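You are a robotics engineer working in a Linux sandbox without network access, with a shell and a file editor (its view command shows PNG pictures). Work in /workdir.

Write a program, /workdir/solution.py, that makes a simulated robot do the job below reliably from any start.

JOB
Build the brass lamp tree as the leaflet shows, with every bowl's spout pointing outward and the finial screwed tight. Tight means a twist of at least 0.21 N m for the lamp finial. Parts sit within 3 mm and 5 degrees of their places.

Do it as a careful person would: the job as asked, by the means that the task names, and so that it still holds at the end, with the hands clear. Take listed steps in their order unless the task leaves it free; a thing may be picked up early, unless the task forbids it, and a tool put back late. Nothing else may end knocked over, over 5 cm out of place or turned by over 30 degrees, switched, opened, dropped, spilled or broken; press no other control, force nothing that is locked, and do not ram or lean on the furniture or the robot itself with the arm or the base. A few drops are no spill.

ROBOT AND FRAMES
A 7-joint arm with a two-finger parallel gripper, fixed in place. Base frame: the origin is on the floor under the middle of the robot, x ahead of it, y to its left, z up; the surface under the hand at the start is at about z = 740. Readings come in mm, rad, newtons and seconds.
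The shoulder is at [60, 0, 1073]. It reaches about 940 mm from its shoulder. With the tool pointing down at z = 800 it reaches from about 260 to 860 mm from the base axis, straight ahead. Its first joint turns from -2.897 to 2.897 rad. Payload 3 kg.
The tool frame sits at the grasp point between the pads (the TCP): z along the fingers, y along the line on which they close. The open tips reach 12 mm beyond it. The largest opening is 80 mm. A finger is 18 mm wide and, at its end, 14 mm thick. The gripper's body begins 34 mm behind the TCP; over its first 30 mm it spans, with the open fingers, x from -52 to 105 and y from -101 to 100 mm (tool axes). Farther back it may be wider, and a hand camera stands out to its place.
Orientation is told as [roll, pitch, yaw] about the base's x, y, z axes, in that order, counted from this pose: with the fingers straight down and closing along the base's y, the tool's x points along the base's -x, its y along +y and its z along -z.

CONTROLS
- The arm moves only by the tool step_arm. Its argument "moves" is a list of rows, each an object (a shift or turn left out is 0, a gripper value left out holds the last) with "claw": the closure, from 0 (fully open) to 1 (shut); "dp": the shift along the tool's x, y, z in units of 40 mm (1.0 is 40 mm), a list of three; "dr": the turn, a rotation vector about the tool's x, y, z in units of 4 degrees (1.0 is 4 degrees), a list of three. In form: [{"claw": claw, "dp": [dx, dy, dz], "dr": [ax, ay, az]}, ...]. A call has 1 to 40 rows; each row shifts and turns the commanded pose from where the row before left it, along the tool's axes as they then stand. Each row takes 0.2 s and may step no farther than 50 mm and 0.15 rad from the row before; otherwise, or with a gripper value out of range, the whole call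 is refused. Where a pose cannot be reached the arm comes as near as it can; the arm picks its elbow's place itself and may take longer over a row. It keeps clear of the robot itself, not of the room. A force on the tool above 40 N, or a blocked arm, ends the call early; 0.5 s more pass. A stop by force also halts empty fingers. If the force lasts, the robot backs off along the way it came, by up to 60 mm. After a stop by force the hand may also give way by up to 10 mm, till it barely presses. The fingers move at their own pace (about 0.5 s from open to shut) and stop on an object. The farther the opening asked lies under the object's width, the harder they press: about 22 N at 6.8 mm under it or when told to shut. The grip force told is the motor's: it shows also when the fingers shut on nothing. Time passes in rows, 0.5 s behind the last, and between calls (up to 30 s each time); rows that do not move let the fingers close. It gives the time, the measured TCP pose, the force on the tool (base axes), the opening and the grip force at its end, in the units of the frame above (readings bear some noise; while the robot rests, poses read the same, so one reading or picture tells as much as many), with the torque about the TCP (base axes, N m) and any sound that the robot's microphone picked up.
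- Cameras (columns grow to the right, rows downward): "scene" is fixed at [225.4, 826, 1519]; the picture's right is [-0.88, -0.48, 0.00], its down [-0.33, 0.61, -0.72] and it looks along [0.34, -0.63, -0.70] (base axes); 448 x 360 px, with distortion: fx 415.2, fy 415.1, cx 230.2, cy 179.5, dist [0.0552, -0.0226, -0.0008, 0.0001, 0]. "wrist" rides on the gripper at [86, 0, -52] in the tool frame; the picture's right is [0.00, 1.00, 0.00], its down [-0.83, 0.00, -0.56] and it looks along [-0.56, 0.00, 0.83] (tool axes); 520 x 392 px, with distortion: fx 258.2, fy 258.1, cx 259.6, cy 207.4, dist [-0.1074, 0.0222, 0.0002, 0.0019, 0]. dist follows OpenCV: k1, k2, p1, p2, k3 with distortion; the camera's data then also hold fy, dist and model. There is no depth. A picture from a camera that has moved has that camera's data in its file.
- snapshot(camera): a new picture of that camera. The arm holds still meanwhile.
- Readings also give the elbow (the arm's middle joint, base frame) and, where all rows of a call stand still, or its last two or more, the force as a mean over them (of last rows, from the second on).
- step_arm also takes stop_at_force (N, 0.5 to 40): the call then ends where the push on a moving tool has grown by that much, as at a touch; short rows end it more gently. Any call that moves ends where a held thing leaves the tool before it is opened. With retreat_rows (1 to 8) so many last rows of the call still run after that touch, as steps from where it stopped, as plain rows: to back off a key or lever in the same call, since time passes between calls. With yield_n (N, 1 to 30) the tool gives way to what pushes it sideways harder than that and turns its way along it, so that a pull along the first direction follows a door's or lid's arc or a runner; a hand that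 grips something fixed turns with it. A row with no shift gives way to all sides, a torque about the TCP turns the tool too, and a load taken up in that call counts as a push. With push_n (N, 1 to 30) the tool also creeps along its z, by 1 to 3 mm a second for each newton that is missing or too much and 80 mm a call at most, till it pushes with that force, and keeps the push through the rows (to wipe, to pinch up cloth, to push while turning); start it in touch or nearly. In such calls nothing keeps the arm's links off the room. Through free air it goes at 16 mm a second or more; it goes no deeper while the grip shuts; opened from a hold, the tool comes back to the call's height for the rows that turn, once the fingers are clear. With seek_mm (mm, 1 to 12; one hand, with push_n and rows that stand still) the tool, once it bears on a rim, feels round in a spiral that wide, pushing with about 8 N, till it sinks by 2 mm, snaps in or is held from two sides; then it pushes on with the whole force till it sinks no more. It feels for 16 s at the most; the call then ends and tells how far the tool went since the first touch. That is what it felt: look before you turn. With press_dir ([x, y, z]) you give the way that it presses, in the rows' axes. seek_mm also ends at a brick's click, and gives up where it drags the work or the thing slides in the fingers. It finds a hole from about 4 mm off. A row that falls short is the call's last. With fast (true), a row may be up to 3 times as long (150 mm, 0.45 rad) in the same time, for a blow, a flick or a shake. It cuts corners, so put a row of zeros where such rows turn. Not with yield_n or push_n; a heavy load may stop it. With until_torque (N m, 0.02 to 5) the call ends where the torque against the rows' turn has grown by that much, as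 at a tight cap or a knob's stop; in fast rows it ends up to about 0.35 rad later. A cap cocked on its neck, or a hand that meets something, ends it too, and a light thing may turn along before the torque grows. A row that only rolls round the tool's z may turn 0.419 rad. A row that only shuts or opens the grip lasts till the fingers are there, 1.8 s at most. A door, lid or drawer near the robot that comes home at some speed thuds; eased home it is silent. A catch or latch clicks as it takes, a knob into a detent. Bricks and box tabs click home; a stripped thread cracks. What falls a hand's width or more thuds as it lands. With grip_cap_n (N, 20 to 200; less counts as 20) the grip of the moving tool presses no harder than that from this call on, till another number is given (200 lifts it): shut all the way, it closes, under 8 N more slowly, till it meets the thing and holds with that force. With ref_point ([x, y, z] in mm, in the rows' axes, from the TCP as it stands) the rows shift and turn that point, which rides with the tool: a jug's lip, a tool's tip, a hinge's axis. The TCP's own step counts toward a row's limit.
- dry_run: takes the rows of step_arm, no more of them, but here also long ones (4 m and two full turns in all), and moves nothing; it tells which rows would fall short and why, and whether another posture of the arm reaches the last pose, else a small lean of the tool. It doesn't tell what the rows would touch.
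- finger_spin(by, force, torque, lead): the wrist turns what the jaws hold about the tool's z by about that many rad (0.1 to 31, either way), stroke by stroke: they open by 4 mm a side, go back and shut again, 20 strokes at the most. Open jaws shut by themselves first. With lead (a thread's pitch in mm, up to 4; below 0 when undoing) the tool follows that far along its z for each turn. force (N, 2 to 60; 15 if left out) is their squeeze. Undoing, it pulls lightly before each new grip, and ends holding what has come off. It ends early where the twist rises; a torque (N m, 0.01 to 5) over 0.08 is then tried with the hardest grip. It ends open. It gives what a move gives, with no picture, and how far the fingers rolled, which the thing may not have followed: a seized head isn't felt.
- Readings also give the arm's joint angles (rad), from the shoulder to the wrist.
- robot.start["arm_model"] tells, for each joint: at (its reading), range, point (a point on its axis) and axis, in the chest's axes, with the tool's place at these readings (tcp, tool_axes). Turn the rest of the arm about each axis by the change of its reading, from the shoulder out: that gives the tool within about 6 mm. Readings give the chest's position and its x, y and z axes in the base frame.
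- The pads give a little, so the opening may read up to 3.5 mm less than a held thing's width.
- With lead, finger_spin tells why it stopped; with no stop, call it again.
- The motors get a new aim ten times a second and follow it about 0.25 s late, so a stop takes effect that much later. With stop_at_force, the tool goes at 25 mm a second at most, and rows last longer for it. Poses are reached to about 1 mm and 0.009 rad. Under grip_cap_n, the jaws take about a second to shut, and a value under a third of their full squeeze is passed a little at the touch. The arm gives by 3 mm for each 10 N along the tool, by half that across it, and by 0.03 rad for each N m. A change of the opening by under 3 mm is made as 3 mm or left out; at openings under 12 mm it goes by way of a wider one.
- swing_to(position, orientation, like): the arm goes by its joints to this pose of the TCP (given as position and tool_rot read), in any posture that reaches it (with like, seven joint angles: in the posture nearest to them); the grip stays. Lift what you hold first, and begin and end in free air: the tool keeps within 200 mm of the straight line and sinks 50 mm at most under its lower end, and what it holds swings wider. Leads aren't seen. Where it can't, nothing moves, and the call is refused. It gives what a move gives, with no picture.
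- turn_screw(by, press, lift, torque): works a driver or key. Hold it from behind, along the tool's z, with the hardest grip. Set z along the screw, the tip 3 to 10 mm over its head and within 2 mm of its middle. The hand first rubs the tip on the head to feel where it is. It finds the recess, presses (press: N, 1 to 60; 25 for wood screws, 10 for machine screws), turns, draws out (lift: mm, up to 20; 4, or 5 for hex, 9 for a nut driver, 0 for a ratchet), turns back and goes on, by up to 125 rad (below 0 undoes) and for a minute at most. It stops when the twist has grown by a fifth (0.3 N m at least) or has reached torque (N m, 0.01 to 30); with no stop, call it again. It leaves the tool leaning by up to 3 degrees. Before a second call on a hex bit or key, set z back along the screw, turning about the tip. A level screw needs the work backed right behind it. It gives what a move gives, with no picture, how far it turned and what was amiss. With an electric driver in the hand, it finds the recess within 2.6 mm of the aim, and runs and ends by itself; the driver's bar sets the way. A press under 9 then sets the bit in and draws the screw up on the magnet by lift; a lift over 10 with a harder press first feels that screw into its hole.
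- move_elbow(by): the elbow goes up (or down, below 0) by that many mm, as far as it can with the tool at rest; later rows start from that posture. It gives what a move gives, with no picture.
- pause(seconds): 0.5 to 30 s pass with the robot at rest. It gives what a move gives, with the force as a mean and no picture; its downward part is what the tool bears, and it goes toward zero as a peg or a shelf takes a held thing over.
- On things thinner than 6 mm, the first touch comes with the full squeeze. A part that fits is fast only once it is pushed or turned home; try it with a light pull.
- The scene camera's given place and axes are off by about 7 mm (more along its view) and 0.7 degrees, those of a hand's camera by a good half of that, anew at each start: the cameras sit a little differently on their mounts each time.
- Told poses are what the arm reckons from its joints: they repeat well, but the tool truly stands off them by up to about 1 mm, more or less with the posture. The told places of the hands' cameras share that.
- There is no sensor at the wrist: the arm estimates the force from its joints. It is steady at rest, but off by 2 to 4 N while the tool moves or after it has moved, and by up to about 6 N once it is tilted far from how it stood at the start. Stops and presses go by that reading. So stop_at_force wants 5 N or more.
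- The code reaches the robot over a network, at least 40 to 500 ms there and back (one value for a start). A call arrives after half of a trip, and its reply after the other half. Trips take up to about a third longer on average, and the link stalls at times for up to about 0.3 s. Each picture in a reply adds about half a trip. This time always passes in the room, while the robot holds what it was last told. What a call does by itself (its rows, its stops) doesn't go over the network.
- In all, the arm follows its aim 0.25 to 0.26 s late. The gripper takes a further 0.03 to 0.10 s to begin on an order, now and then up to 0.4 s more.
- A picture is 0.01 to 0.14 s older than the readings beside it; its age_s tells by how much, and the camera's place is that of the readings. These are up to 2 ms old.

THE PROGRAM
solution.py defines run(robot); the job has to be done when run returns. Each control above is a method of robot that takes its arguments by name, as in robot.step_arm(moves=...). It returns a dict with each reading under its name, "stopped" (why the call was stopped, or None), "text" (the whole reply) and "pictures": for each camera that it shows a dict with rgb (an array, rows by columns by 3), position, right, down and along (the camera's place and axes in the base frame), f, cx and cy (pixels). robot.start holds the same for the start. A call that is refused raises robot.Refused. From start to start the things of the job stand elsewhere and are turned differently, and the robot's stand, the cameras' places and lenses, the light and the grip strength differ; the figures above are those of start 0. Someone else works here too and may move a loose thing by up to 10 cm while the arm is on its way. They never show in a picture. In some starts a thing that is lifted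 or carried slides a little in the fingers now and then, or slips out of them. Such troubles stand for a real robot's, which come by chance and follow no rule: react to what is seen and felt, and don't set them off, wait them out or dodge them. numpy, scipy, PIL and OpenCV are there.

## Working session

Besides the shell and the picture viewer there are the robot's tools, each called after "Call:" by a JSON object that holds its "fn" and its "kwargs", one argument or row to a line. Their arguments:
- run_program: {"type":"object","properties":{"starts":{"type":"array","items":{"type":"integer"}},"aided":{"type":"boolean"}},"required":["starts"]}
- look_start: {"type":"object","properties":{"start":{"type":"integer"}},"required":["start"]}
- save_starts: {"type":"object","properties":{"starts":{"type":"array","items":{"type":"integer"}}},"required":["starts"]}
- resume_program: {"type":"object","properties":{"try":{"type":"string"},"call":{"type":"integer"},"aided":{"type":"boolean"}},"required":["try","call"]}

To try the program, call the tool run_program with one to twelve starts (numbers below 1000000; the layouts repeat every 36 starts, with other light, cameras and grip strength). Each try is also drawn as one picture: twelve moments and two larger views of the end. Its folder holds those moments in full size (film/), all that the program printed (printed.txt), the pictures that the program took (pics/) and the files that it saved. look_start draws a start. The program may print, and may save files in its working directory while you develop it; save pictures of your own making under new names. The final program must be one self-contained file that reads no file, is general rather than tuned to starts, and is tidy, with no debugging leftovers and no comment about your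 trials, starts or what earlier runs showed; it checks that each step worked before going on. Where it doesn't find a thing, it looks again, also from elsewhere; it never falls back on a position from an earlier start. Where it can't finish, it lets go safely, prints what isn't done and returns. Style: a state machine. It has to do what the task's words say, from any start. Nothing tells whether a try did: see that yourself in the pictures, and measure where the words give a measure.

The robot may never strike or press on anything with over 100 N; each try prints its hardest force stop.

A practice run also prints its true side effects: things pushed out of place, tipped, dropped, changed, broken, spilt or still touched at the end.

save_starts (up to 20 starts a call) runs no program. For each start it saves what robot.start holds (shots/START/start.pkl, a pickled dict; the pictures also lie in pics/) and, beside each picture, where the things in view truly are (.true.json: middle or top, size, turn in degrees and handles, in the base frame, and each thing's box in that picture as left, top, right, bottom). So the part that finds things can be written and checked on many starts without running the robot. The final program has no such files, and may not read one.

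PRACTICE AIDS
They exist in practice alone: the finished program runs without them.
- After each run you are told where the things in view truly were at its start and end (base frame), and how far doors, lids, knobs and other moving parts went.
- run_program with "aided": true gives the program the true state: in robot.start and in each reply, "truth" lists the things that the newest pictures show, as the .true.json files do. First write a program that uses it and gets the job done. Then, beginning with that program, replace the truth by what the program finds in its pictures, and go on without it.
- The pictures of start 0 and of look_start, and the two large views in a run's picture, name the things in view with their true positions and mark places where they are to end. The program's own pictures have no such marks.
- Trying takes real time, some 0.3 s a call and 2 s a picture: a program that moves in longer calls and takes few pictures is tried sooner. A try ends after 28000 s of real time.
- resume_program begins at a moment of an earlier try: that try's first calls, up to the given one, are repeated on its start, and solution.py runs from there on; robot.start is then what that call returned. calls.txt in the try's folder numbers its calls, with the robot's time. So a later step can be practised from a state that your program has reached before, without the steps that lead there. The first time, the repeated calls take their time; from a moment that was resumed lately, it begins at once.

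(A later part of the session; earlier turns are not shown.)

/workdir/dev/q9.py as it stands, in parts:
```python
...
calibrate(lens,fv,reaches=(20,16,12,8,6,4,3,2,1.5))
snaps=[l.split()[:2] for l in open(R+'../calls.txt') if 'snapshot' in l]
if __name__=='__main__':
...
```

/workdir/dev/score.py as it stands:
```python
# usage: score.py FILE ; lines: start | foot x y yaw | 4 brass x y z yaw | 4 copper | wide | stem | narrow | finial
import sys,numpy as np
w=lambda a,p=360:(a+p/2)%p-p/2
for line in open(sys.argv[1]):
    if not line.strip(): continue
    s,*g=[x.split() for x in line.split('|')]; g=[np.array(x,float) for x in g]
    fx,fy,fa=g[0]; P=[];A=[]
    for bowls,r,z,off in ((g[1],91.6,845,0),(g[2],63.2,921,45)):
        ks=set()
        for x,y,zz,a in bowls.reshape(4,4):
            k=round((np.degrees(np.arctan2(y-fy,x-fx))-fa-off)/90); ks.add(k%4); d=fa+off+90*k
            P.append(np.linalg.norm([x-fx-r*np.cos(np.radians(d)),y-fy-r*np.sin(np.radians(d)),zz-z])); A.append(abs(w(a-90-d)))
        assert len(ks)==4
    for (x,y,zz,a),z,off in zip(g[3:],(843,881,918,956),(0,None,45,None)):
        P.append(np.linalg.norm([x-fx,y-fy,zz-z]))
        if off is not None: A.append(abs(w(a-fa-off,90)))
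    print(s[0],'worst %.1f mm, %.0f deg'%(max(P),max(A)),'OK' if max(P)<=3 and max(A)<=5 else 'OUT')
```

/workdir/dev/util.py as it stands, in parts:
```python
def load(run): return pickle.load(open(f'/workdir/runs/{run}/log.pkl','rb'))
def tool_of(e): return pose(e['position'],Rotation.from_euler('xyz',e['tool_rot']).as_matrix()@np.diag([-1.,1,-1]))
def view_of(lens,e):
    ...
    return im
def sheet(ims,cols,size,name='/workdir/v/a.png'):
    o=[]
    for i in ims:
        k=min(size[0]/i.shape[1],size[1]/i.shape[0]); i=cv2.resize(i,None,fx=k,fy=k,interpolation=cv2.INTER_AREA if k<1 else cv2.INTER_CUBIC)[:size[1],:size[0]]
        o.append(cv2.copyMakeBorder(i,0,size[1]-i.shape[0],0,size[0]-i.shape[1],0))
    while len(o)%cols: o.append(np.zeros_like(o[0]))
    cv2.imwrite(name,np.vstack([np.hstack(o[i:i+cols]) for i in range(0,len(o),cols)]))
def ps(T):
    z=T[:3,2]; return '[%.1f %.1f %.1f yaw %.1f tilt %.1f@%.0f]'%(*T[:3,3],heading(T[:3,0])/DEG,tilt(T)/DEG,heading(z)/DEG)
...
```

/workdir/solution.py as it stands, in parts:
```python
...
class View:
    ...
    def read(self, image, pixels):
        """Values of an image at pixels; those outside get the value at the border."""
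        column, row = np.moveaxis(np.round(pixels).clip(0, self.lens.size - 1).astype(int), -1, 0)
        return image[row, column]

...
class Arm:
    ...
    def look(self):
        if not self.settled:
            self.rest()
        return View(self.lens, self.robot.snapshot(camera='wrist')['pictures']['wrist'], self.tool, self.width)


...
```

Call:
{"fn": "run_program", "kwargs": {
  "starts": [384,404,410,411,412,413,414,415,416,417,418,419]
}}

```text
start 384: the program ran to its end; ended at 2096 s after 943 calls; force stops 0; side effects: none; picture: runs/038_start384/film.png
truly, at the start (base frame, mm): lamp tree foot middle [627.0, 83.0, 842.0], turned 50.0 degrees; brass lamp bowl middle [562.0, 417.0, 759.0], turned -104.0 degrees; brass lamp bowl middle [366.0, 427.0, 753.0], turned -113.0 degrees; brass lamp bowl middle [561.0, 531.0, 751.0], turned 109.0 degrees; brass lamp bowl middle [421.0, 242.0, 753.0], turned 137.0 degrees; copper lamp bowl middle [418.0, -78.0, 753.0], turned 164.0 degrees; copper lamp bowl middle [466.0, -260.0, 753.0], turned 121.0 degrees; copper lamp bowl middle [509.0, -101.0, 750.0], turned 157.0 degrees; copper lamp bowl middle [460.0, -371.0, 753.0], turned 169.0 degrees; wide lamp cross middle [729.0, 449.0, 769.0], turned -166.0 degrees; lamp stem middle [708.0, -68.0, 765.0], turned 142.0 degrees; narrow lamp cross middle [718.0, -395.0, 763.0], turned 153.0 degrees; lamp finial middle [795.0, 133.0, 754.0], turned -77.0 degrees; copper bowl board middle [661.0, -241.0, 748.0], turned -88.0 degrees
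truly, at the end (base frame, mm): lamp tree foot middle [627.0, 83.0, 842.0], turned 49.0 degrees; brass lamp bowl middle [687.0, 152.0, 845.0], turned 140.0 degrees; brass lamp bowl middle [557.0, 143.0, 845.0], turned -131.0 degrees; brass lamp bowl middle [566.0, 14.0, 845.0], turned -42.0 degrees; brass lamp bowl middle [696.0, 22.0, 845.0], turned 49.0 degrees; copper lamp bowl middle [623.0, 146.0, 921.0], turned -176.0 degrees; copper lamp bowl middle [690.0, 88.0, 921.0], turned 93.0 degrees; copper lamp bowl middle [632.0, 20.0, 921.0], turned 4.0 degrees; copper lamp bowl middle [564.0, 79.0, 921.0], turned -85.0 degrees; wide lamp cross middle [627.0, 83.0, 843.0], turned 49.0 degrees; lamp stem middle [626.0, 82.0, 881.0], turned 96.0 degrees; narrow lamp cross middle [627.0, 83.0, 918.0], turned 4.0 degrees; lamp finial middle [627.0, 83.0, 956.0], turned -50.0 degrees
The lamp tree is built, and its finial is tight.

start 404: the program ran to its end; ended at 1231 s after 537 calls; force stops 0; side effects: none; picture: runs/038_start404/film.png
truly, at the start (base frame, mm): lamp tree foot middle [542.0, 153.0, 842.0], turned -108.0 degrees; brass lamp bowl middle [424.0, 296.0, 753.0], turned 178.0 degrees; brass lamp bowl middle [385.0, 369.0, 753.0], turned 150.0 degrees; brass lamp bowl middle [359.0, 560.0, 753.0], turned -154.0 degrees; brass lamp bowl middle [511.0, 305.0, 759.0], turned -69.0 degrees; copper lamp bowl middle [340.0, -89.0, 753.0], turned 6.0 degrees; copper lamp bowl middle [457.0, -41.0, 748.0], turned -125.0 degrees; copper lamp bowl middle [353.0, -329.0, 753.0], turned 109.0 degrees; copper lamp bowl middle [378.0, -223.0, 753.0], turned 86.0 degrees; wide lamp cross middle [632.0, 486.0, 769.0], turned 139.0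 degrees; lamp stem middle [728.0, 61.0, 765.0], turned -176.0 degrees; narrow lamp cross middle [613.0, -301.0, 768.0], turned 59.0 degrees; lamp finial middle [738.0, -2.0, 754.0], turned -3.0 degrees
truly, at the end (base frame, mm): lamp tree foot middle [542.0, 153.0, 842.0], turned -109.0 degrees; brass lamp bowl middle [571.0, 239.0, 845.0], turned 161.0 degrees; brass lamp bowl middle [513.0, 65.0, 845.0], turned -19.0 degrees; brass lamp bowl middle [455.0, 182.0, 845.0], turned -108.0 degrees; brass lamp bowl middle [629.0, 123.0, 845.0], turned 70.0 degrees; copper lamp bowl middle [570.0, 96.0, 921.0], turned 27.0 degrees; copper lamp bowl middle [485.0, 125.0, 921.0], turned -64.0 degrees; copper lamp bowl middle [514.0, 209.0, 921.0], turned -153.0 degrees; copper lamp bowl middle [599.0, 180.0, 921.0], turned 116.0 degrees; wide lamp cross middle [542.0, 152.0, 843.0], turned -109.0 degrees; lamp stem middle [542.0, 153.0, 881.0], turned -76.0 degrees; narrow lamp cross middle [542.0, 152.0, 918.0], turned 26.0 degrees; lamp finial middle [542.0, 153.0, 956.0], turned -37.0 degrees
The lamp tree is built, and its finial is tight.

start 410: the program ran to its end; ended at 1788 s after 743 calls; force stops 0; side effects: none; picture: runs/038_start410/film.png
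truly, at the start (base frame, mm): lamp tree foot middle [619.0, 83.0, 842.0], turned 27.0 degrees; brass lamp bowl middle [449.0, 371.0, 749.0], turned -150.0 degrees; brass lamp bowl middle [363.0, 459.0, 753.0], turned -19.0 degrees; brass lamp bowl middle [511.0, 472.0, 759.0], turned -82.0 degrees; brass lamp bowl middle [378.0, 222.0, 753.0], turned -11.0 degrees; copper lamp bowl middle [515.0, -77.0, 753.0], turned -82.0 degrees; copper lamp bowl middle [527.0, -406.0, 749.0], turned -19.0 degrees; copper lamp bowl middle [460.0, -236.0, 749.0], turned -167.0 degrees; copper lamp bowl middle [340.0, -133.0, 753.0], turned 170.0 degrees; wide lamp cross middle [706.0, 422.0, 769.0], turned -32.0 degrees; lamp stem middle [639.0, -81.0, 765.0], turned -28.0 degrees; narrow lamp cross middle [745.0, -288.0, 768.0], turned 64.0 degrees; lamp finial middle [631.0, -137.0, 770.0], turned -47.0 degrees; copper bowl board middle [612.0, -237.0, 748.0], turned -90.0 degrees
truly, at the end (base frame, mm): lamp tree foot middle [619.0, 83.0, 842.0], turned 26.0 degrees; brass lamp bowl middle [702.0, 123.0, 845.0], turned 117.0 degrees; brass lamp bowl middle [537.0, 42.0, 845.0], turned -65.0 degrees; brass lamp bowl middle [579.0, 165.0, 845.0], turned -152.0 degrees; brass lamp bowl middle [660.0, 0.0, 845.0], turned 25.0 degrees; copper lamp bowl middle [599.0, 23.0, 921.0], turned -20.0 degrees; copper lamp bowl middle [640.0, 143.0, 921.0], turned 161.0 degrees; copper lamp bowl middle [679.0, 62.0, 921.0], turned 73.0 degrees; copper lamp bowl middle [559.0, 103.0, 921.0], turned -106.0 degrees; wide lamp cross middle [619.0, 83.0, 843.0], turned 26.0 degrees; lamp stem middle [619.0, 82.0, 881.0], turned 86.0 degrees; narrow lamp cross middle [619.0, 83.0, 918.0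], turned 71.0 degrees; lamp finial middle [619.0, 83.0, 956.0], turned -22.0 degrees
The lamp tree is built, and its finial is tight.

start 411: the program ran to its end; ended at 1506 s after 789 calls; force stops 0; side effects: none; picture: runs/038_start411/film.png
truly, at the start (base frame, mm): lamp tree foot middle [609.0, 114.0, 842.0], turned 74.0 degrees; brass lamp bowl middle [330.0, 334.0, 753.0], turned -51.0 degrees; brass lamp bowl middle [391.0, 413.0, 753.0], turned -107.0 degrees; brass lamp bowl middle [514.0, 525.0, 759.0], turned -79.0 degrees; brass lamp bowl middle [430.0, 291.0, 753.0], turned 53.0 degrees; copper lamp bowl middle [507.0, -24.0, 753.0], turned -116.0 degrees; copper lamp bowl middle [438.0, -196.0, 748.0], turned -98.0 degrees; copper lamp bowl middle [512.0, -148.0, 759.0], turned -104.0 degrees; copper lamp bowl middle [418.0, -306.0, 753.0], turned 112.0 degrees; wide lamp cross middle [644.0, 370.0, 769.0], turned 1.0 degrees; lamp stem middle [737.0, -57.0, 781.0], turned 167.0 degrees; narrow lamp cross middle [697.0, -337.0, 765.0], turned -142.0 degrees; lamp finial middle [732.0, 157.0, 754.0], turned -91.0 degrees
truly, at the end (base frame, mm): lamp tree foot middle [609.0, 114.0, 842.0], turned 73.0 degrees; brass lamp bowl middle [634.0, 202.0, 845.0], turned 164.0 degrees; brass lamp bowl middle [520.0, 140.0, 845.0], turned -107.0 degrees; brass lamp bowl middle [697.0, 88.0, 845.0], turned 73.0 degrees; brass lamp bowl middle [582.0, 26.0, 845.0], turned -17.0 degrees; copper lamp bowl middle [640.0, 59.0, 921.0], turned 29.0 degrees; copper lamp bowl middle [578.0, 169.0, 921.0], turned -150.0 degrees; copper lamp bowl middle [554.0, 83.0, 921.0], turned -61.0 degrees; copper lamp bowl middle [664.0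, 145.0, 921.0], turned 119.0 degrees; wide lamp cross middle [608.0, 114.0, 843.0], turned 164.0 degrees; lamp stem middle [608.0, 113.0, 881.0], turned -64.0 degrees; narrow lamp cross middle [609.0, 114.0, 918.0], turned 119.0 degrees; lamp finial middle [609.0, 114.0, 956.0], turned -2.0 degrees; copper bowl board middle [605.0, -185.0, 748.0], turned -90.0 degrees
The lamp tree is built, and its finial is tight.

start 412: the program ran to its end; ended at 1347 s after 675 calls; force stops 0; side effects: none; picture: runs/038_start412/film.png
truly, at the start (base frame, mm): lamp tree foot middle [638.0, 189.0, 842.0], turned 151.0 degrees; brass lamp bowl middle [495.0, 371.0, 753.0], turned 49.0 degrees; brass lamp bowl middle [619.0, 429.0, 759.0], turned 85.0 degrees; brass lamp bowl middle [411.0, 525.0, 753.0], turned -33.0 degrees; brass lamp bowl middle [521.0, 451.0, 753.0], turned -77.0 degrees; copper lamp bowl middle [552.0, -11.0, 748.0], turned -121.0 degrees; copper lamp bowl middle [547.0, -107.0, 749.0], turned -41.0 degrees; copper lamp bowl middle [484.0, -184.0, 753.0], turned -167.0 degrees; copper lamp bowl middle [618.0, -171.0, 759.0], turned 85.0 degrees; wide lamp cross middle [755.0, 445.0, 769.0], turned -45.0 degrees; lamp stem middle [782.0, 43.0, 765.0], turned 71.0 degrees; narrow lamp cross middle [778.0, -280.0, 767.0], turned 132.0 degrees; lamp finial middle [789.0, -8.0, 768.0], turned 105.0 degrees; copper bowl board middle [705.0, -135.0, 748.0], turned -90.0 degrees
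truly, at the end (base frame, mm): lamp tree foot middle [638.0, 189.0, 842.0], turned 150.0 degrees; brass lamp bowl middle [592.0, 109.0, 845.0], turned -30.0 degrees; brass lamp bowl middle [685.0, 268.0, 845.0], turned 150.0 degrees; brass lamp bowl middle [718.0, 143.0, 845.0], turned 60.0 degrees; brass lamp bowl middle [559.0, 235.0, 845.0], turned -121.0 degrees; copper lamp bowl middle [577.0, 173.0, 921.0], turned -75.0 degrees; copper lamp bowl middle [700.0, 205.0, 921.0], turned 104.0 degrees; copper lamp bowl middle [655.0, 128.0, 921.0], turned 14.0 degrees; copper lamp bowl middle [622.0, 250.0, 921.0], turned -165.0 degrees; wide lamp cross middle [639.0, 189.0, 843.0], turned -120.0 degrees; lamp stem middle [638.0, 189.0, 881.0], turned -90.0 degrees; narrow lamp cross middle [638.0, 189.0, 918.0], turned 15.0 degrees; lamp finial middle [638.0, 189.0, 956.0], turned -68.0 degrees
The lamp tree is built, and its finial is tight.

start 413: the program ran to its end; ended at 2299 s after 1142 calls; force stops 0; side effects: none; picture: runs/038_start413/film.png
truly, at the start (base frame, mm): lamp tree foot middle [658.0, 4.0, 842.0], turned -90.0 degrees; brass lamp bowl middle [517.0, 320.0, 750.0], turned -28.0 degrees; brass lamp bowl middle [579.0, 149.0, 750.0], turned -19.0 degrees; brass lamp bowl middle [553.0, 466.0, 751.0], turned 109.0 degrees; brass lamp bowl middle [411.0, 171.0, 753.0], turned 119.0 degrees; copper lamp bowl middle [502.0, -138.0, 753.0], turned 55.0 degrees; copper lamp bowl middle [504.0, -329.0, 753.0], turned 102.0 degrees; copper lamp bowl middle [562.0, -248.0, 759.0], turned -104.0 degrees; copper lamp bowl middle [444.0, -257.0, 753.0], turned -176.0 degrees; wide lamp cross middle [743.0, 407.0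, 769.0], turned -98.0 degrees; lamp stem middle [661.0, -114.0, 765.0], turned -46.0 degrees; narrow lamp cross middle [699.0, -261.0, 768.0], turned 173.0 degrees; lamp finial middle [772.0, -42.0, 754.0], turned 116.0 degrees
truly, at the end (base frame, mm): lamp tree foot middle [658.0, 4.0, 842.0], turned -90.0 degrees; brass lamp bowl middle [658.0, 96.0, 845.0], turned -180.0 degrees; brass lamp bowl middle [658.0, -87.0, 845.0], turned -1.0 degrees; brass lamp bowl middle [750.0, 4.0, 845.0], turned 90.0 degrees; brass lamp bowl middle [566.0, 5.0, 845.0], turned -90.0 degrees; copper lamp bowl middle [703.0, 49.0, 921.0], turned 135.0 degrees; copper lamp bowl middle [702.0, -41.0, 921.0], turned 45.0 degrees; copper lamp bowl middle [613.0, 50.0, 921.0], turned -134.0 degrees; copper lamp bowl middle [612.0, -40.0, 921.0], turned -47.0 degrees; wide lamp cross middle [658.0, 4.0, 843.0], turned 0.0 degrees; lamp stem middle [658.0, 4.0, 881.0], turned -33.0 degrees; narrow lamp cross middle [658.0, 4.0, 918.0], turned -135.0 degrees; lamp finial middle [658.0, 4.0, 956.0], turned -48.0 degrees
The lamp tree is built, and its finial is tight.

start 414: the program ran to its end; ended at 1506 s after 670 calls; force stops 0; side effects: none; picture: runs/038_start414/film.png
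truly, at the start (base frame, mm): lamp tree foot middle [745.0, 106.0, 842.0], turned -30.0 degrees; brass lamp bowl middle [619.0, 412.0, 759.0], turned -103.0 degrees; brass lamp bowl middle [482.0, 322.0, 753.0], turned -176.0 degrees; brass lamp bowl middle [441.0, 422.0, 753.0], turned 148.0 degrees; brass lamp bowl middle [621.0, 265.0, 759.0], turned -68.0 degrees; copper lamp bowl middle [627.0, -134.0, 759.0], turned -85.0 degrees; copper lamp bowl middle [470.0, -346.0, 753.0], turned 90.0 degrees; copper lamp bowl middle [513.0, -106.0, 753.0], turned 110.0 degrees; copper lamp bowl middle [511.0, -272.0, 753.0], turned -155.0 degrees; wide lamp cross middle [811.0, 434.0, 769.0], turned -59.0 degrees; lamp stem middle [714.0, -88.0, 765.0], turned -131.0 degrees; narrow lamp cross middle [858.0, -342.0, 766.0], turned -97.0 degrees; lamp finial middle [814.0, -48.0, 754.0], turned -71.0 degrees; copper bowl board middle [714.0, -247.0, 748.0], turned -93.0 degrees
truly, at the end (base frame, mm): lamp tree foot middle [745.0, 106.0, 842.0], turned -31.0 degrees; brass lamp bowl middle [697.0, 28.0, 845.0], turned -30.0 degrees; brass lamp bowl middle [824.0, 58.0, 845.0], turned 58.0 degrees; brass lamp bowl middle [667.0, 154.0, 845.0], turned -121.0 degrees; brass lamp bowl middle [794.0, 184.0, 845.0], turned 148.0 degrees; copper lamp bowl middle [730.0, 168.0, 921.0], turned -166.0 degrees; copper lamp bowl middle [807.0, 121.0, 921.0], turned 105.0 degrees; copper lamp bowl middle [761.0, 45.0, 921.0], turned 15.0 degrees; copper lamp bowl middle [684.0, 91.0, 921.0], turned -76.0 degrees; wide lamp cross middle [746.0, 106.0, 843.0], turned 58.0 degrees; lamp stem middle [745.0, 106.0, 881.0], turned -147.0 degrees; narrow lamp cross middle [745.0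, 106.0, 918.0], turned 14.0 degrees; lamp finial middle [745.0, 106.0, 956.0], turned -113.0 degrees
The lamp tree is built, and its finial is tight.

start 415: the program ran to its end; ended at 1224 s after 568 calls; force stops 0; side effects: none; picture: runs/038_start415/film.png
truly, at the start (base frame, mm): lamp tree foot middle [755.0, 87.0, 842.0], turned 110.0 degrees; brass lamp bowl middle [627.0, 405.0, 759.0], turned -103.0 degrees; brass lamp bowl middle [571.0, 277.0, 749.0], turned -30.0 degrees; brass lamp bowl middle [529.0, 504.0, 753.0], turned -75.0 degrees; brass lamp bowl middle [420.0, 281.0, 753.0], turned 139.0 degrees; copper lamp bowl middle [636.0, -92.0, 753.0], turned -31.0 degrees; copper lamp bowl middle [462.0, -312.0, 753.0], turned 66.0 degrees; copper lamp bowl middle [468.0, -128.0, 753.0], turned -123.0 degrees; copper lamp bowl middle [511.0, -216.0, 753.0], turned 68.0 degrees; wide lamp cross middle [831.0, 421.0, 769.0], turned -6.0 degrees; lamp stem middle [755.0, -153.0, 781.0], turned 13.0 degrees; narrow lamp cross middle [690.0, -354.0, 768.0], turned -69.0 degrees; lamp finial middle [798.0, -38.0, 752.0], turned -48.0 degrees; copper bowl board middle [714.0, -245.0, 748.0], turned -87.0 degrees
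truly, at the end (base frame, mm): lamp tree foot middle [755.0, 87.0, 842.0], turned 110.0 degrees; brass lamp bowl middle [724.0, 174.0, 845.0], turned -160.0 degrees; brass lamp bowl middle [842.0, 118.0, 845.0], turned 110.0 degrees; brass lamp bowl middle [668.0, 56.0, 845.0], turned -70.0 degrees; brass lamp bowl middle [786.0, 0.0, 845.0], turned 19.0 degrees; copper lamp bowl middle [698.0, 115.0, 921.0], turned -116.0 degrees; copper lamp bowl middle [783.0, 144.0, 921.0], turned 153.0 degrees; copper lamp bowl middle [727.0, 30.0, 921.0], turned -25.0 degrees; copper lamp bowl middle [812.0, 59.0, 921.0], turned 64.0 degrees; wide lamp cross middle [755.0, 87.0, 843.0], turned 19.0 degrees; lamp stem middle [755.0, 87.0, 881.0], turned -174.0 degrees; narrow lamp cross middle [755.0, 87.0, 918.0], turned 64.0 degrees; lamp finial middle [755.0, 87.0, 956.0], turned 171.0 degrees
The lamp tree is built, and its finial is tight.

start 416: the program ran to its end; ended at 1618 s after 688 calls; force stops 0; side effects: none; picture: runs/038_start416/film.png
truly, at the start (base frame, mm): lamp tree foot middle [670.0, 136.0, 842.0], turned 174.0 degrees; brass lamp bowl middle [345.0, 273.0, 753.0], turned -147.0 degrees; brass lamp bowl middle [301.0, 393.0, 753.0], turned -177.0 degrees; brass lamp bowl middle [325.0, 515.0, 753.0], turned -20.0 degrees; brass lamp bowl middle [431.0, 261.0, 753.0], turned -104.0 degrees; copper lamp bowl middle [320.0, -104.0, 753.0], turned 9.0 degrees; copper lamp bowl middle [512.0, -294.0, 759.0], turned -69.0 degrees; copper lamp bowl middle [449.0, -111.0, 753.0], turned 21.0 degrees; copper lamp bowl middle [414.0, -39.0, 753.0], turned -149.0 degrees; wide lamp cross middle [666.0, 344.0, 769.0], turned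 91.0 degrees; lamp stem middle [630.0, -23.0, 765.0], turned 126.0 degrees; narrow lamp cross middle [636.0, -162.0, 768.0], turned 82.0 degrees; lamp finial middle [730.0, -14.0, 754.0], turned -79.0 degrees; copper bowl board middle [605.0, -185.0, 748.0], turned -90.0 degrees
truly, at the end (base frame, mm): lamp tree foot middle [670.0, 136.0, 842.0], turned 174.0 degrees; brass lamp bowl middle [660.0, 45.0, 845.0], turned -7.0 degrees; brass lamp bowl middle [761.0, 126.0, 845.0], turned 82.0 degrees; brass lamp bowl middle [680.0, 228.0, 845.0], turned 175.0 degrees; brass lamp bowl middle [578.0, 147.0, 845.0], turned -98.0 degrees; copper lamp bowl middle [720.0, 176.0, 921.0], turned 130.0 degrees; copper lamp bowl middle [631.0, 186.0, 921.0], turned -141.0 degrees; copper lamp bowl middle [621.0, 97.0, 921.0], turned -51.0 degrees; copper lamp bowl middle [710.0, 87.0, 921.0], turned 40.0 degrees; wide lamp cross middle [670.0, 136.0, 843.0], turned -96.0 degrees; lamp stem middle [669.0, 136.0, 881.0], turned -130.0 degrees; narrow lamp cross middle [670.0, 136.0, 918.0], turned -142.0 degrees; lamp finial middle [670.0, 136.0, 956.0], turned -24.0 degrees
The lamp tree is built, and its finial is tight.

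start 417: the program ran to its end; ended at 1377 s after 672 calls; force stops 0; side effects: none; picture: runs/038_start417/film.png
truly, at the start (base frame, mm): lamp tree foot middle [660.0, 32.0, 842.0], turned 158.0 degrees; brass lamp bowl middle [451.0, 392.0, 753.0], turned 122.0 degrees; brass lamp bowl middle [569.0, 279.0, 759.0], turned 85.0 degrees; brass lamp bowl middle [437.0, 266.0, 753.0], turned -50.0 degrees; brass lamp bowl middle [505.0, 170.0, 749.0], turned -11.0 degrees; copper lamp bowl middle [465.0, -195.0, 753.0], turned -88.0 degrees; copper lamp bowl middle [354.0, -177.0, 753.0], turned 171.0 degrees; copper lamp bowl middle [562.0, -248.0, 759.0], turned -104.0 degrees; copper lamp bowl middle [390.0, -291.0, 753.0], turned -133.0 degrees; wide lamp cross middle [722.0, 381.0, 769.0], turned -1.0 degrees; lamp stem middle [653.0, -81.0, 756.0], turned 1.0 degrees; narrow lamp cross middle [707.0, -286.0, 768.0], turned -85.0 degrees; lamp finial middle [798.0, -168.0, 770.0], turned -34.0 degrees
truly, at the end (base frame, mm): lamp tree foot middle [714.0, 72.0, 842.0], turned 157.0 degrees; brass lamp bowl middle [798.0, 37.0, 845.0], turned 68.0 degrees; brass lamp bowl middle [629.0, 108.0, 845.0], turned -113.0 degrees; brass lamp bowl middle [678.0, -12.0, 845.0], turned -23.0 degrees; brass lamp bowl middle [749.0, 157.0, 845.0], turned 156.0 degrees; copper lamp bowl middle [738.0, 14.0, 921.0], turned 22.0 degrees; copper lamp bowl middle [772.0, 97.0, 921.0], turned 113.0 degrees; copper lamp bowl middle [655.0, 48.0, 921.0], turned -67.0 degrees; copper lamp bowl middle [689.0, 130.0, 921.0], turned -156.0 degrees; wide lamp cross middle [713.0, 72.0, 843.0], turned 157.0 degrees; lamp stem middle [714.0, 72.0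, 881.0], turned -125.0 degrees; narrow lamp cross middle [714.0, 72.0, 918.0], turned -67.0 degrees; lamp finial middle [714.0, 72.0, 956.0], turned -124.0 degrees
The lamp tree is built, and its finial is tight.

start 418: the program ran to its end; ended at 1447 s after 646 calls; force stops 0; side effects: none; picture: runs/038_start418/film.png
truly, at the start (base frame, mm): lamp tree foot middle [652.0, 121.0, 842.0], turned -108.0 degrees; brass lamp bowl middle [436.0, 283.0, 753.0], turned -19.0 degrees; brass lamp bowl middle [398.0, 383.0, 753.0], turned -136.0 degrees; brass lamp bowl middle [453.0, 496.0, 753.0], turned -167.0 degrees; brass lamp bowl middle [626.0, 289.0, 759.0], turned -66.0 degrees; copper lamp bowl middle [512.0, -184.0, 753.0], turned 165.0 degrees; copper lamp bowl middle [544.0, -105.0, 750.0], turned -152.0 degrees; copper lamp bowl middle [605.0, -360.0, 748.0], turned 8.0 degrees; copper lamp bowl middle [481.0, -287.0, 753.0], turned -161.0 degrees; wide lamp cross middle [723.0, 555.0, 767.0], turned -115.0 degrees; lamp stem middle [664.0, -91.0, 781.0], turned -77.0 degrees; narrow lamp cross middle [740.0, -343.0, 763.0], turned -104.0 degrees; lamp finial middle [797.0, -9.0, 752.0], turned 88.0 degrees; brass bowl board middle [714.0, 403.0, 748.0], turned -87.0 degrees
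truly, at the end (base frame, mm): lamp tree foot middle [652.0, 120.0, 842.0], turned -109.0 degrees; brass lamp bowl middle [682.0, 207.0, 845.0], turned 160.0 degrees; brass lamp bowl middle [622.0, 33.0, 845.0], turned -19.0 degrees; brass lamp bowl middle [739.0, 90.0, 845.0], turned 72.0 degrees; brass lamp bowl middle [565.0, 150.0, 845.0], turned -110.0 degrees; copper lamp bowl middle [708.0, 148.0, 921.0], turned 117.0 degrees; copper lamp bowl middle [623.0, 177.0, 921.0], turned -155.0 degrees; copper lamp bowl middle [595.0, 92.0, 921.0], turned -64.0 degrees; copper lamp bowl middle [680.0, 63.0, 921.0], turned 25.0 degrees; wide lamp cross middle [652.0, 120.0, 843.0], turned -19.0 degrees; lamp stem middle [652.0, 121.0, 881.0], turned -54.0 degrees; narrow lamp cross middle [652.0, 120.0, 918.0], turned 116.0 degrees; lamp finial middle [652.0, 120.0, 956.0], turned -136.0 degrees
The lamp tree is built, and its finial is tight.

start 419: the program ran to its end; ended at 1492 s after 731 calls; force stops 0; side effects: none; picture: runs/038_start419/film.png
truly, at the start (base frame, mm): lamp tree foot middle [631.0, 160.0, 842.0], turned -10.0 degrees; brass lamp bowl middle [512.0, 304.0, 753.0], turned -2.0 degrees; brass lamp bowl middle [619.0, 429.0, 759.0], turned 85.0 degrees; brass lamp bowl middle [555.0, 548.0, 751.0], turned 177.0 degrees; brass lamp bowl middle [611.0, 355.0, 759.0], turned -69.0 degrees; copper lamp bowl middle [493.0, -126.0, 753.0], turned 64.0 degrees; copper lamp bowl middle [587.0, 19.0, 750.0], turned 111.0 degrees; copper lamp bowl middle [490.0, -18.0, 753.0], turned 67.0 degrees; copper lamp bowl middle [555.0, -164.0, 753.0], turned 104.0 degrees; wide lamp cross middle [755.0, 445.0, 769.0],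 turned -45.0 degrees; lamp stem middle [662.0, -45.0, 781.0], turned -168.0 degrees; narrow lamp cross middle [785.0, -256.0, 768.0], turned 43.0 degrees; lamp finial middle [757.0, 37.0, 754.0], turned -180.0 degrees
truly, at the end (base frame, mm): lamp tree foot middle [631.0, 160.0, 842.0], turned -11.0 degrees; brass lamp bowl middle [613.0, 70.0, 845.0], turned -10.0 degrees; brass lamp bowl middle [648.0, 251.0, 845.0], turned 170.0 degrees; brass lamp bowl middle [721.0, 143.0, 845.0], turned 78.0 degrees; brass lamp bowl middle [540.0, 178.0, 845.0], turned -101.0 degrees; copper lamp bowl middle [596.0, 213.0, 921.0], turned -146.0 degrees; copper lamp bowl middle [683.0, 195.0, 921.0], turned 126.0 degrees; copper lamp bowl middle [578.0, 125.0, 921.0], turned -56.0 degrees; copper lamp bowl middle [666.0, 108.0, 921.0], turned 34.0 degrees; wide lamp cross middle [631.0, 160.0, 843.0], turned 79.0 degrees; lamp stem middle [631.0, 160.0, 881.0], turned -109.0 degrees; narrow lamp cross middle [631.0, 160.0, 918.0], turned 124.0 degrees; lamp finial middle [631.0, 160.0, 956.0], turned -151.0 degrees
The lamp tree is built, and its finial is tight.
```

```bash
cd /workdir; cmp solution.py runs/038_start419/solution.py && echo same; cat > dev/e038.txt <<'E'
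384|627 83 49|687 152 845 140 557 143 845 -131 566 14 845 -42 696 22 845 49|623 146 921 -176 690 88 921 93 632 20 921 4 564 79 921 -85|627 83 843 49|626 82 881 96|627 83 918 4|627 83 956 -50
404|542 153 -109|571 239 845 161 513 65 845 -19 455 182 845 -108 629 123 845 70|570 96 921 27 485 125 921 -64 514 209 921 -153 599 180 921 116|542 152 843 -109|542 153 881 -76|542 152 918 26|542 153 956 -37
410|619 83 26|702 123 845 117 537 42 845 -65 579 165 845 -152 660 0 845 25|599 23 921 -20 640 143 921 161 679 62 921 73 559 103 921 -106|619 83 843 26|619 82 881 86|619 83 918 71|619 83 956 -22
411|609 114 73|634 202 845 164 520 140 845 -107 697 88 845 73 582 26 845 -17|640 59 921 29 578 169 921 -150 554 83 921 -61 664 145 921 119|608 114 843 164|608 113 881 -64|609 114 918 119|609 114 956 -2
412|638 189 150|592 109 845 -30 685 268 845 150 718 143 845 60 559 235 845 -121|577 173 921 -75 700 205 921 104 655 128 921 14 622 250 921 -165|639 189 843 -120|638 189 881 -90|638 189 918 15|638 189 956 -68
413|658 4 -90|658 96 845 -180 658 -87 845 -1 750 4 845 90 566 5 845 -90|703 49 921 135 702 -41 921 45 613 50 921 -134 612 -40 921 -47|658 4 843 0|658 4 881 -33|658 4 918 -135|658 4 956 -48
414|745 106 -31|697 28 845 -30 824 58 845 58 667 154 845 -121 794 184 845 148|730 168 921 -166 807 121 921 105 761 45 921 15 684 91 921 -76|746 106 843 58|745 106 881 -147|745 106 918 14|745 106 956 -113
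415|755 87 110|724 174 845 -160 842 118 845 110 668 56 845 -70 786 0 845 19|698 115 921 -116 783 144 921 153 727 30 921 -25 812 59 921 64|755 87 843 19|755 87 881 -174|755 87 918 64|755 87 956 171
416|670 136 174|660 45 845 -7 761 126 845 82 680 228 845 175 578 147 845 -98|720 176 921 130 631 186 921 -141 621 97 921 -51 710 87 921 40|670 136 843 -96|669 136 881 -130|670 136 918 -142|670 136 956 -24
417|714 72 157|798 37 845 68 629 108 845 -113 678 -12 845 -23 749 157 845 156|738 14 921 22 772 97 921 113 655 48 921 -67 689 130 921 -156|713 72 843 157|714 72 881 -125|714 72 918 -67|714 72 956 -124
418|652 120 -109|682 207 845 160 622 33 845 -19 739 90 845 72 565 150 845 -110|708 148 921 117 623 177 921 -155 595 92 921 -64 680 63 921 25|652 120 843 -19|652 121 881 -54|652 120 918 116|652 120 956 -136
419|631 160 -11|613 70 845 -10 648 251 845 170 721 143 845 78 540 178 845 -101|596 213 921 -146 683 195 921 126 578 125 921 -56 666 108 921 34|631 160 843 79|631 160 881 -109|631 160 918 124|631 160 956 -151
E
python dev/score.py dev/e038.txt; cd dev; cat > q15.py <<'E'
import glob,json,numpy as np,cv2
exec(open('util.py').read().split('def ps(')[0].split('def sheet')[1].join(['def sheet','']))
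ims=[]
for R in sorted(glob.glob('/workdir/runs/038_*')):
    F=sorted(glob.glob(R+'/pics/*_wrist.json'),key=lambda f:int(f.split('/')[-1].split('_')[0])); T=[l.split()[1] for l in open(R+'/calls.txt') if 'snapshot' in l]
    P=[json.load(open(f)) for f in F][1:]
    # survey: runs of >=5 high views
    hi=[p['position'][2]>1115 and p['along'][2]<-.9 for p in P]; s=[]; i=0
    while i<len(hi):
        j=i
        while j<len(hi) and hi[j]: j+=1
        if j-i>=5: s.append(i)
        i=max(j,i+1)
    print(R[-3:],'surveys at',[T[i] for i in s])
    for i in s[1:]:
        for k in (i-2,i-1):
            im=cv2.imread(F[k+1].replace('.json','.png')); cv2.putText(im,R[-3:]+' '+T[k],(8,36),0,1.2,(0,255,255),3); ims.append(im)
print(len(ims))
if ims: sheet(ims[:36],6,(260,196))
E
python q15.py
```

```text
same
384 worst 1.4 mm, 1 deg OK
404 worst 1.6 mm, 1 deg OK
410 worst 1.1 mm, 3 deg OK
411 worst 1.8 mm, 2 deg OK
412 worst 1.2 mm, 1 deg OK
413 worst 1.5 mm, 2 deg OK
414 worst 1.9 mm, 1 deg OK
415 worst 1.3 mm, 2 deg OK
416 worst 1.7 mm, 2 deg OK
417 worst 1.5 mm, 2 deg OK
418 worst 1.3 mm, 1 deg OK
419 worst 1.2 mm, 2 deg OK
384 surveys at ['12.8', '517.3', '705.9', '846.9']
404 surveys at ['11.1']
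410 surveys at ['13.6', '1009.0']
411 surveys at ['10.3', '226.2', '458.1']
412 surveys at ['10.8', '563.5']
413 surveys at ['11.4', '391.2', '599.5', '800.5', '1008.9', '1557.3']
414 surveys at ['11.6', '266.1']
415 surveys at ['10.4']
416 surveys at ['12.6', '863.6']
417 surveys at ['10.0', '48.7']
418 surveys at ['11.7', '765.3']
419 surveys at ['10.4', '244.1', '397.3']
36
```

View /workdir/runs/038_start417/film.png

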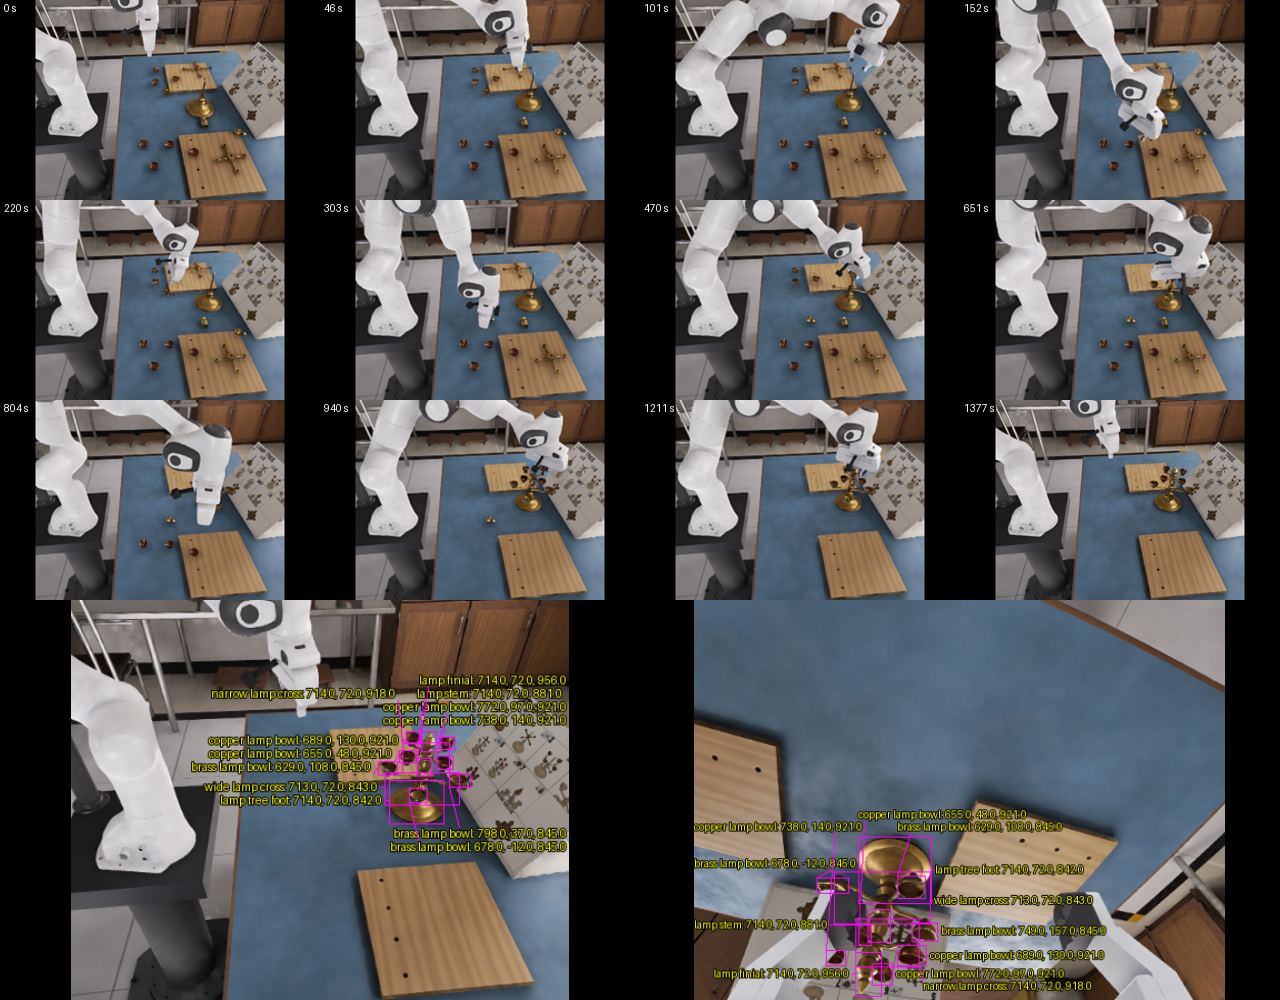

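View /workdir/v/a.png

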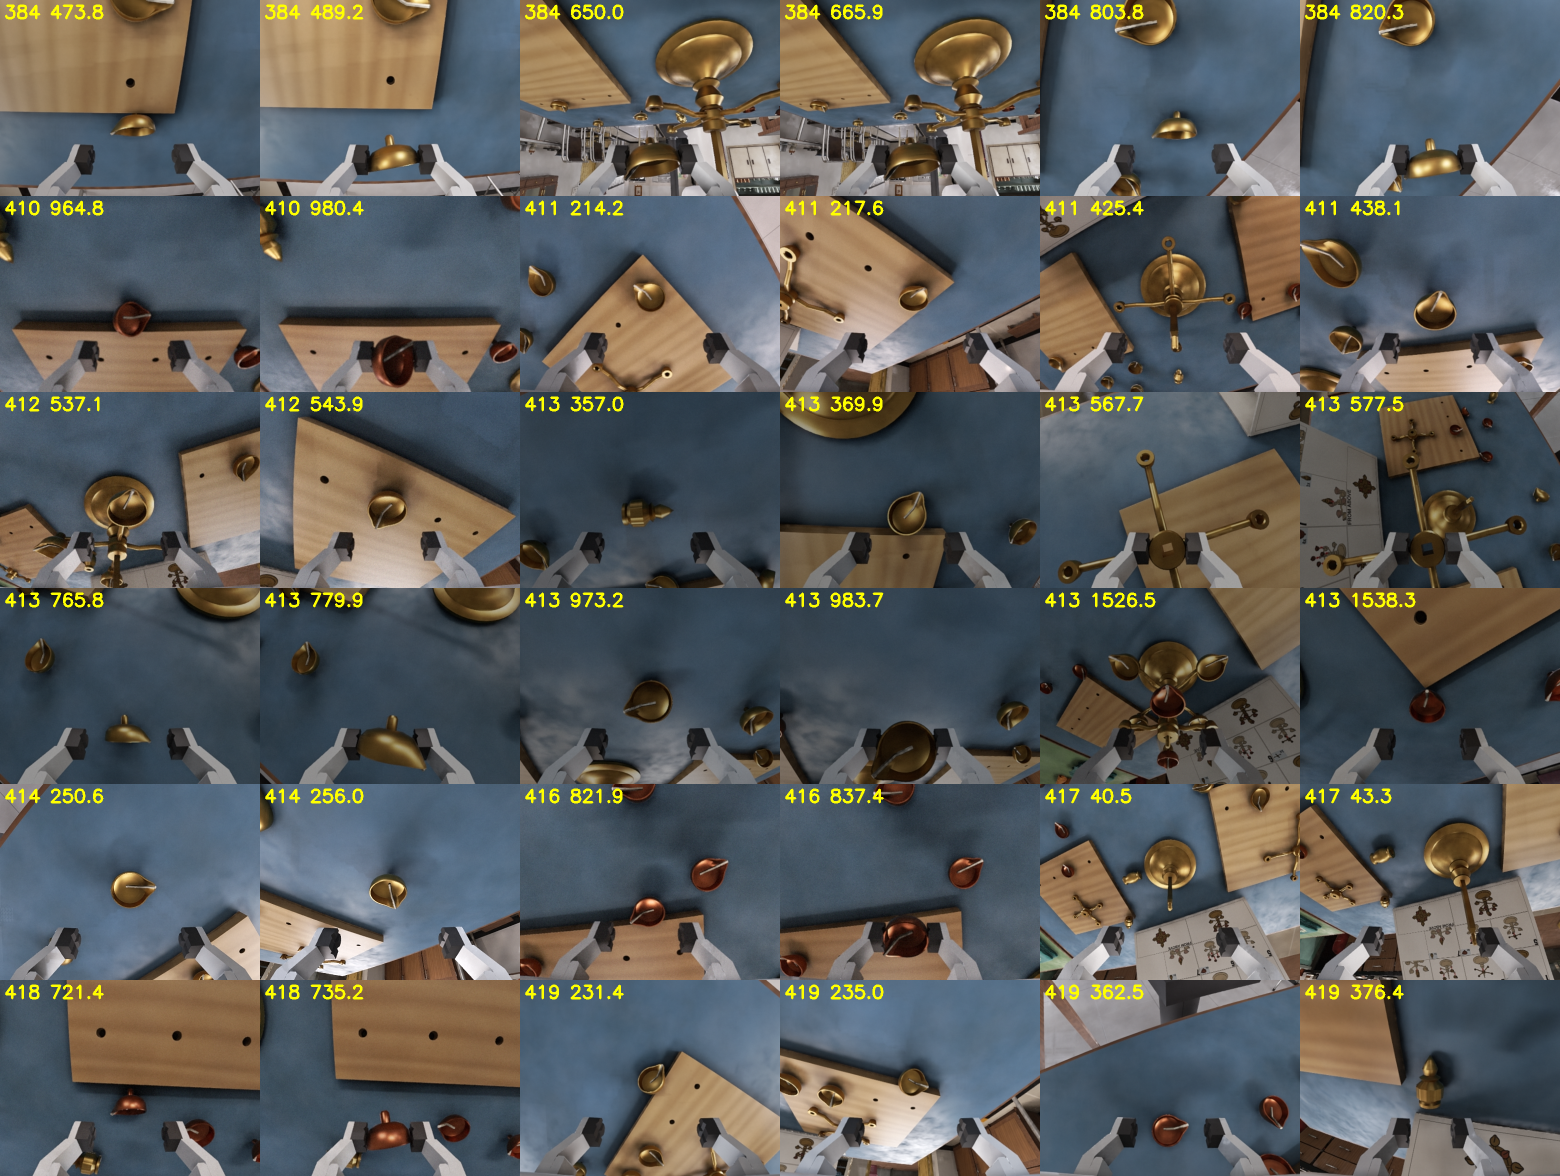

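```bash
cd /workdir; for p in 384:489:518 384:665:706 384:820:847 410:980:1010 411:438:459 412:543:564 413:369:392 413:577:600 413:779:801 413:983:1009 413:1538:1558 416:837:864 418:735:766 419:376:398; do IFS=: read s a b <<<"$p"; echo -n "$s: "; awk -v a=$a -v b=$b '$2>=a && $2<=b {printf "%s:%s ", $2,substr($4,1,4)} END{print ""}' runs/038_start$s/calls.txt; done; cd dev; cat > q16.py <<'E'
import glob,json,numpy as np,cv2
exec(open('util.py').read().split('def ps(')[0].split('def sheet')[1].join(['def sheet','']))
ims=[]
for s,t in ((411,438.1),(412,543.9),(413,369.9),(413,1538.3),(419,376.4)):
    R='/workdir/runs/038_start%d'%s
    F=sorted(glob.glob(R+'/pics/*_wrist.png'),key=lambda f:int(f.split('/')[-1].split('_')[0]))[1:]; T=[float(l.split()[1]) for l in open(R+'/calls.txt') if 'snapshot' in l]
    i=int(np.argmin(abs(np.array(T)-t))); print(s,len(F),len(T))
    for k in range(i-1,i+3):
        im=cv2.imread(F[k]); cv2.putText(im,'%d %.0f'%(s,T[k]),(8,36),0,1.2,(0,255,255),3); ims.append(im)
sheet(ims,4,(330,248))
E
python q16.py
```

```text
384: 489.2:snap 494.4:step 498.5:swin 500.4:step 506.0:step 507.7:step 512.9:step 515.1:swin 516.9:step 517.3:snap 
384: 665.5:step 665.9:snap 668.9:step 670.5:step 672.3:step 673.9:step 676.6:step 678.7:step 682.2:step 687.2:swin 689.0:step 694.8:step 696.5:step 701.6:step 703.9:swin 705.5:step 705.9:snap 
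384: 820.3:snap 825.7:step 827.3:swin 829.3:step 835.2:step 836.9:step 842.1:step 844.9:swin 846.6:step 846.9:snap 
410: 980.0:step 980.4:snap 986.2:step 989.4:swin 991.9:step 997.7:step 999.4:step 1004.6:step 1006.9:swin 1008.6:step 1009.0:snap 
411: 438.1:step 438.1:snap 439.3:step 440.7:step 442.0:step 443.4:step 444.7:step 447.1:step 448.4:step 450.3:step 454.3:step 456.4:swin 458.0:step 458.1:snap 
412: 543.8:step 543.9:snap 545.1:step 546.5:step 547.9:step 549.3:step 550.7:step 553.1:step 554.5:step 555.8:step 559.9:step 561.8:swin 563.4:step 563.5:snap 
413: 369.7:step 369.9:snap 371.2:step 372.6:step 374.1:step 375.6:step 377.0:step 379.5:step 380.9:step 382.6:step 386.7:step 389.4:swin 391.0:step 391.2:snap 
413: 577.4:step 577.5:snap 580.6:step 583.1:swin 588.9:step 590.4:step 594.9:step 597.9:swin 599.4:step 599.5:snap 
413: 779.7:step 779.9:snap 782.4:step 783.9:step 790.0:step 791.5:step 794.1:step 795.2:step 798.9:swin 800.4:step 800.5:snap 
413: 983.6:step 983.7:snap 989.1:step 990.9:swin 992.5:step 998.6:step 1000.0:step 1005.0:step 1007.3:step 1008.7:step 1008.9:snap 
413: 1538.1:step 1538.3:snap 1539.6:step 1541.0:step 1543.5:step 1545.0:step 1546.3:step 1550.8:step 1555.5:swin 1557.1:step 1557.3:snap 
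416: 837.0:step 837.4:snap 842.9:step 845.0:swin 846.9:step 852.4:step 853.9:step 859.0:step 861.5:step 863.2:step 863.6:snap 
418: 735.0:step 735.2:snap 738.3:step 741.0:step 743.6:swin 747.7:step 753.5:step 755.0:step 758.3:step 763.6:swin 765.1:step 765.3:snap 
419: 376.3:step 376.4:snap 377.6:step 378.9:step 380.3:step 381.7:step 383.1:step 385.5:step 386.9:step 388.5:step 392.5:step 395.4:swin 397.2:step 397.3:snap 
411 171 171
412 149 149
413 250 250
413 250 250
419 160 160
```

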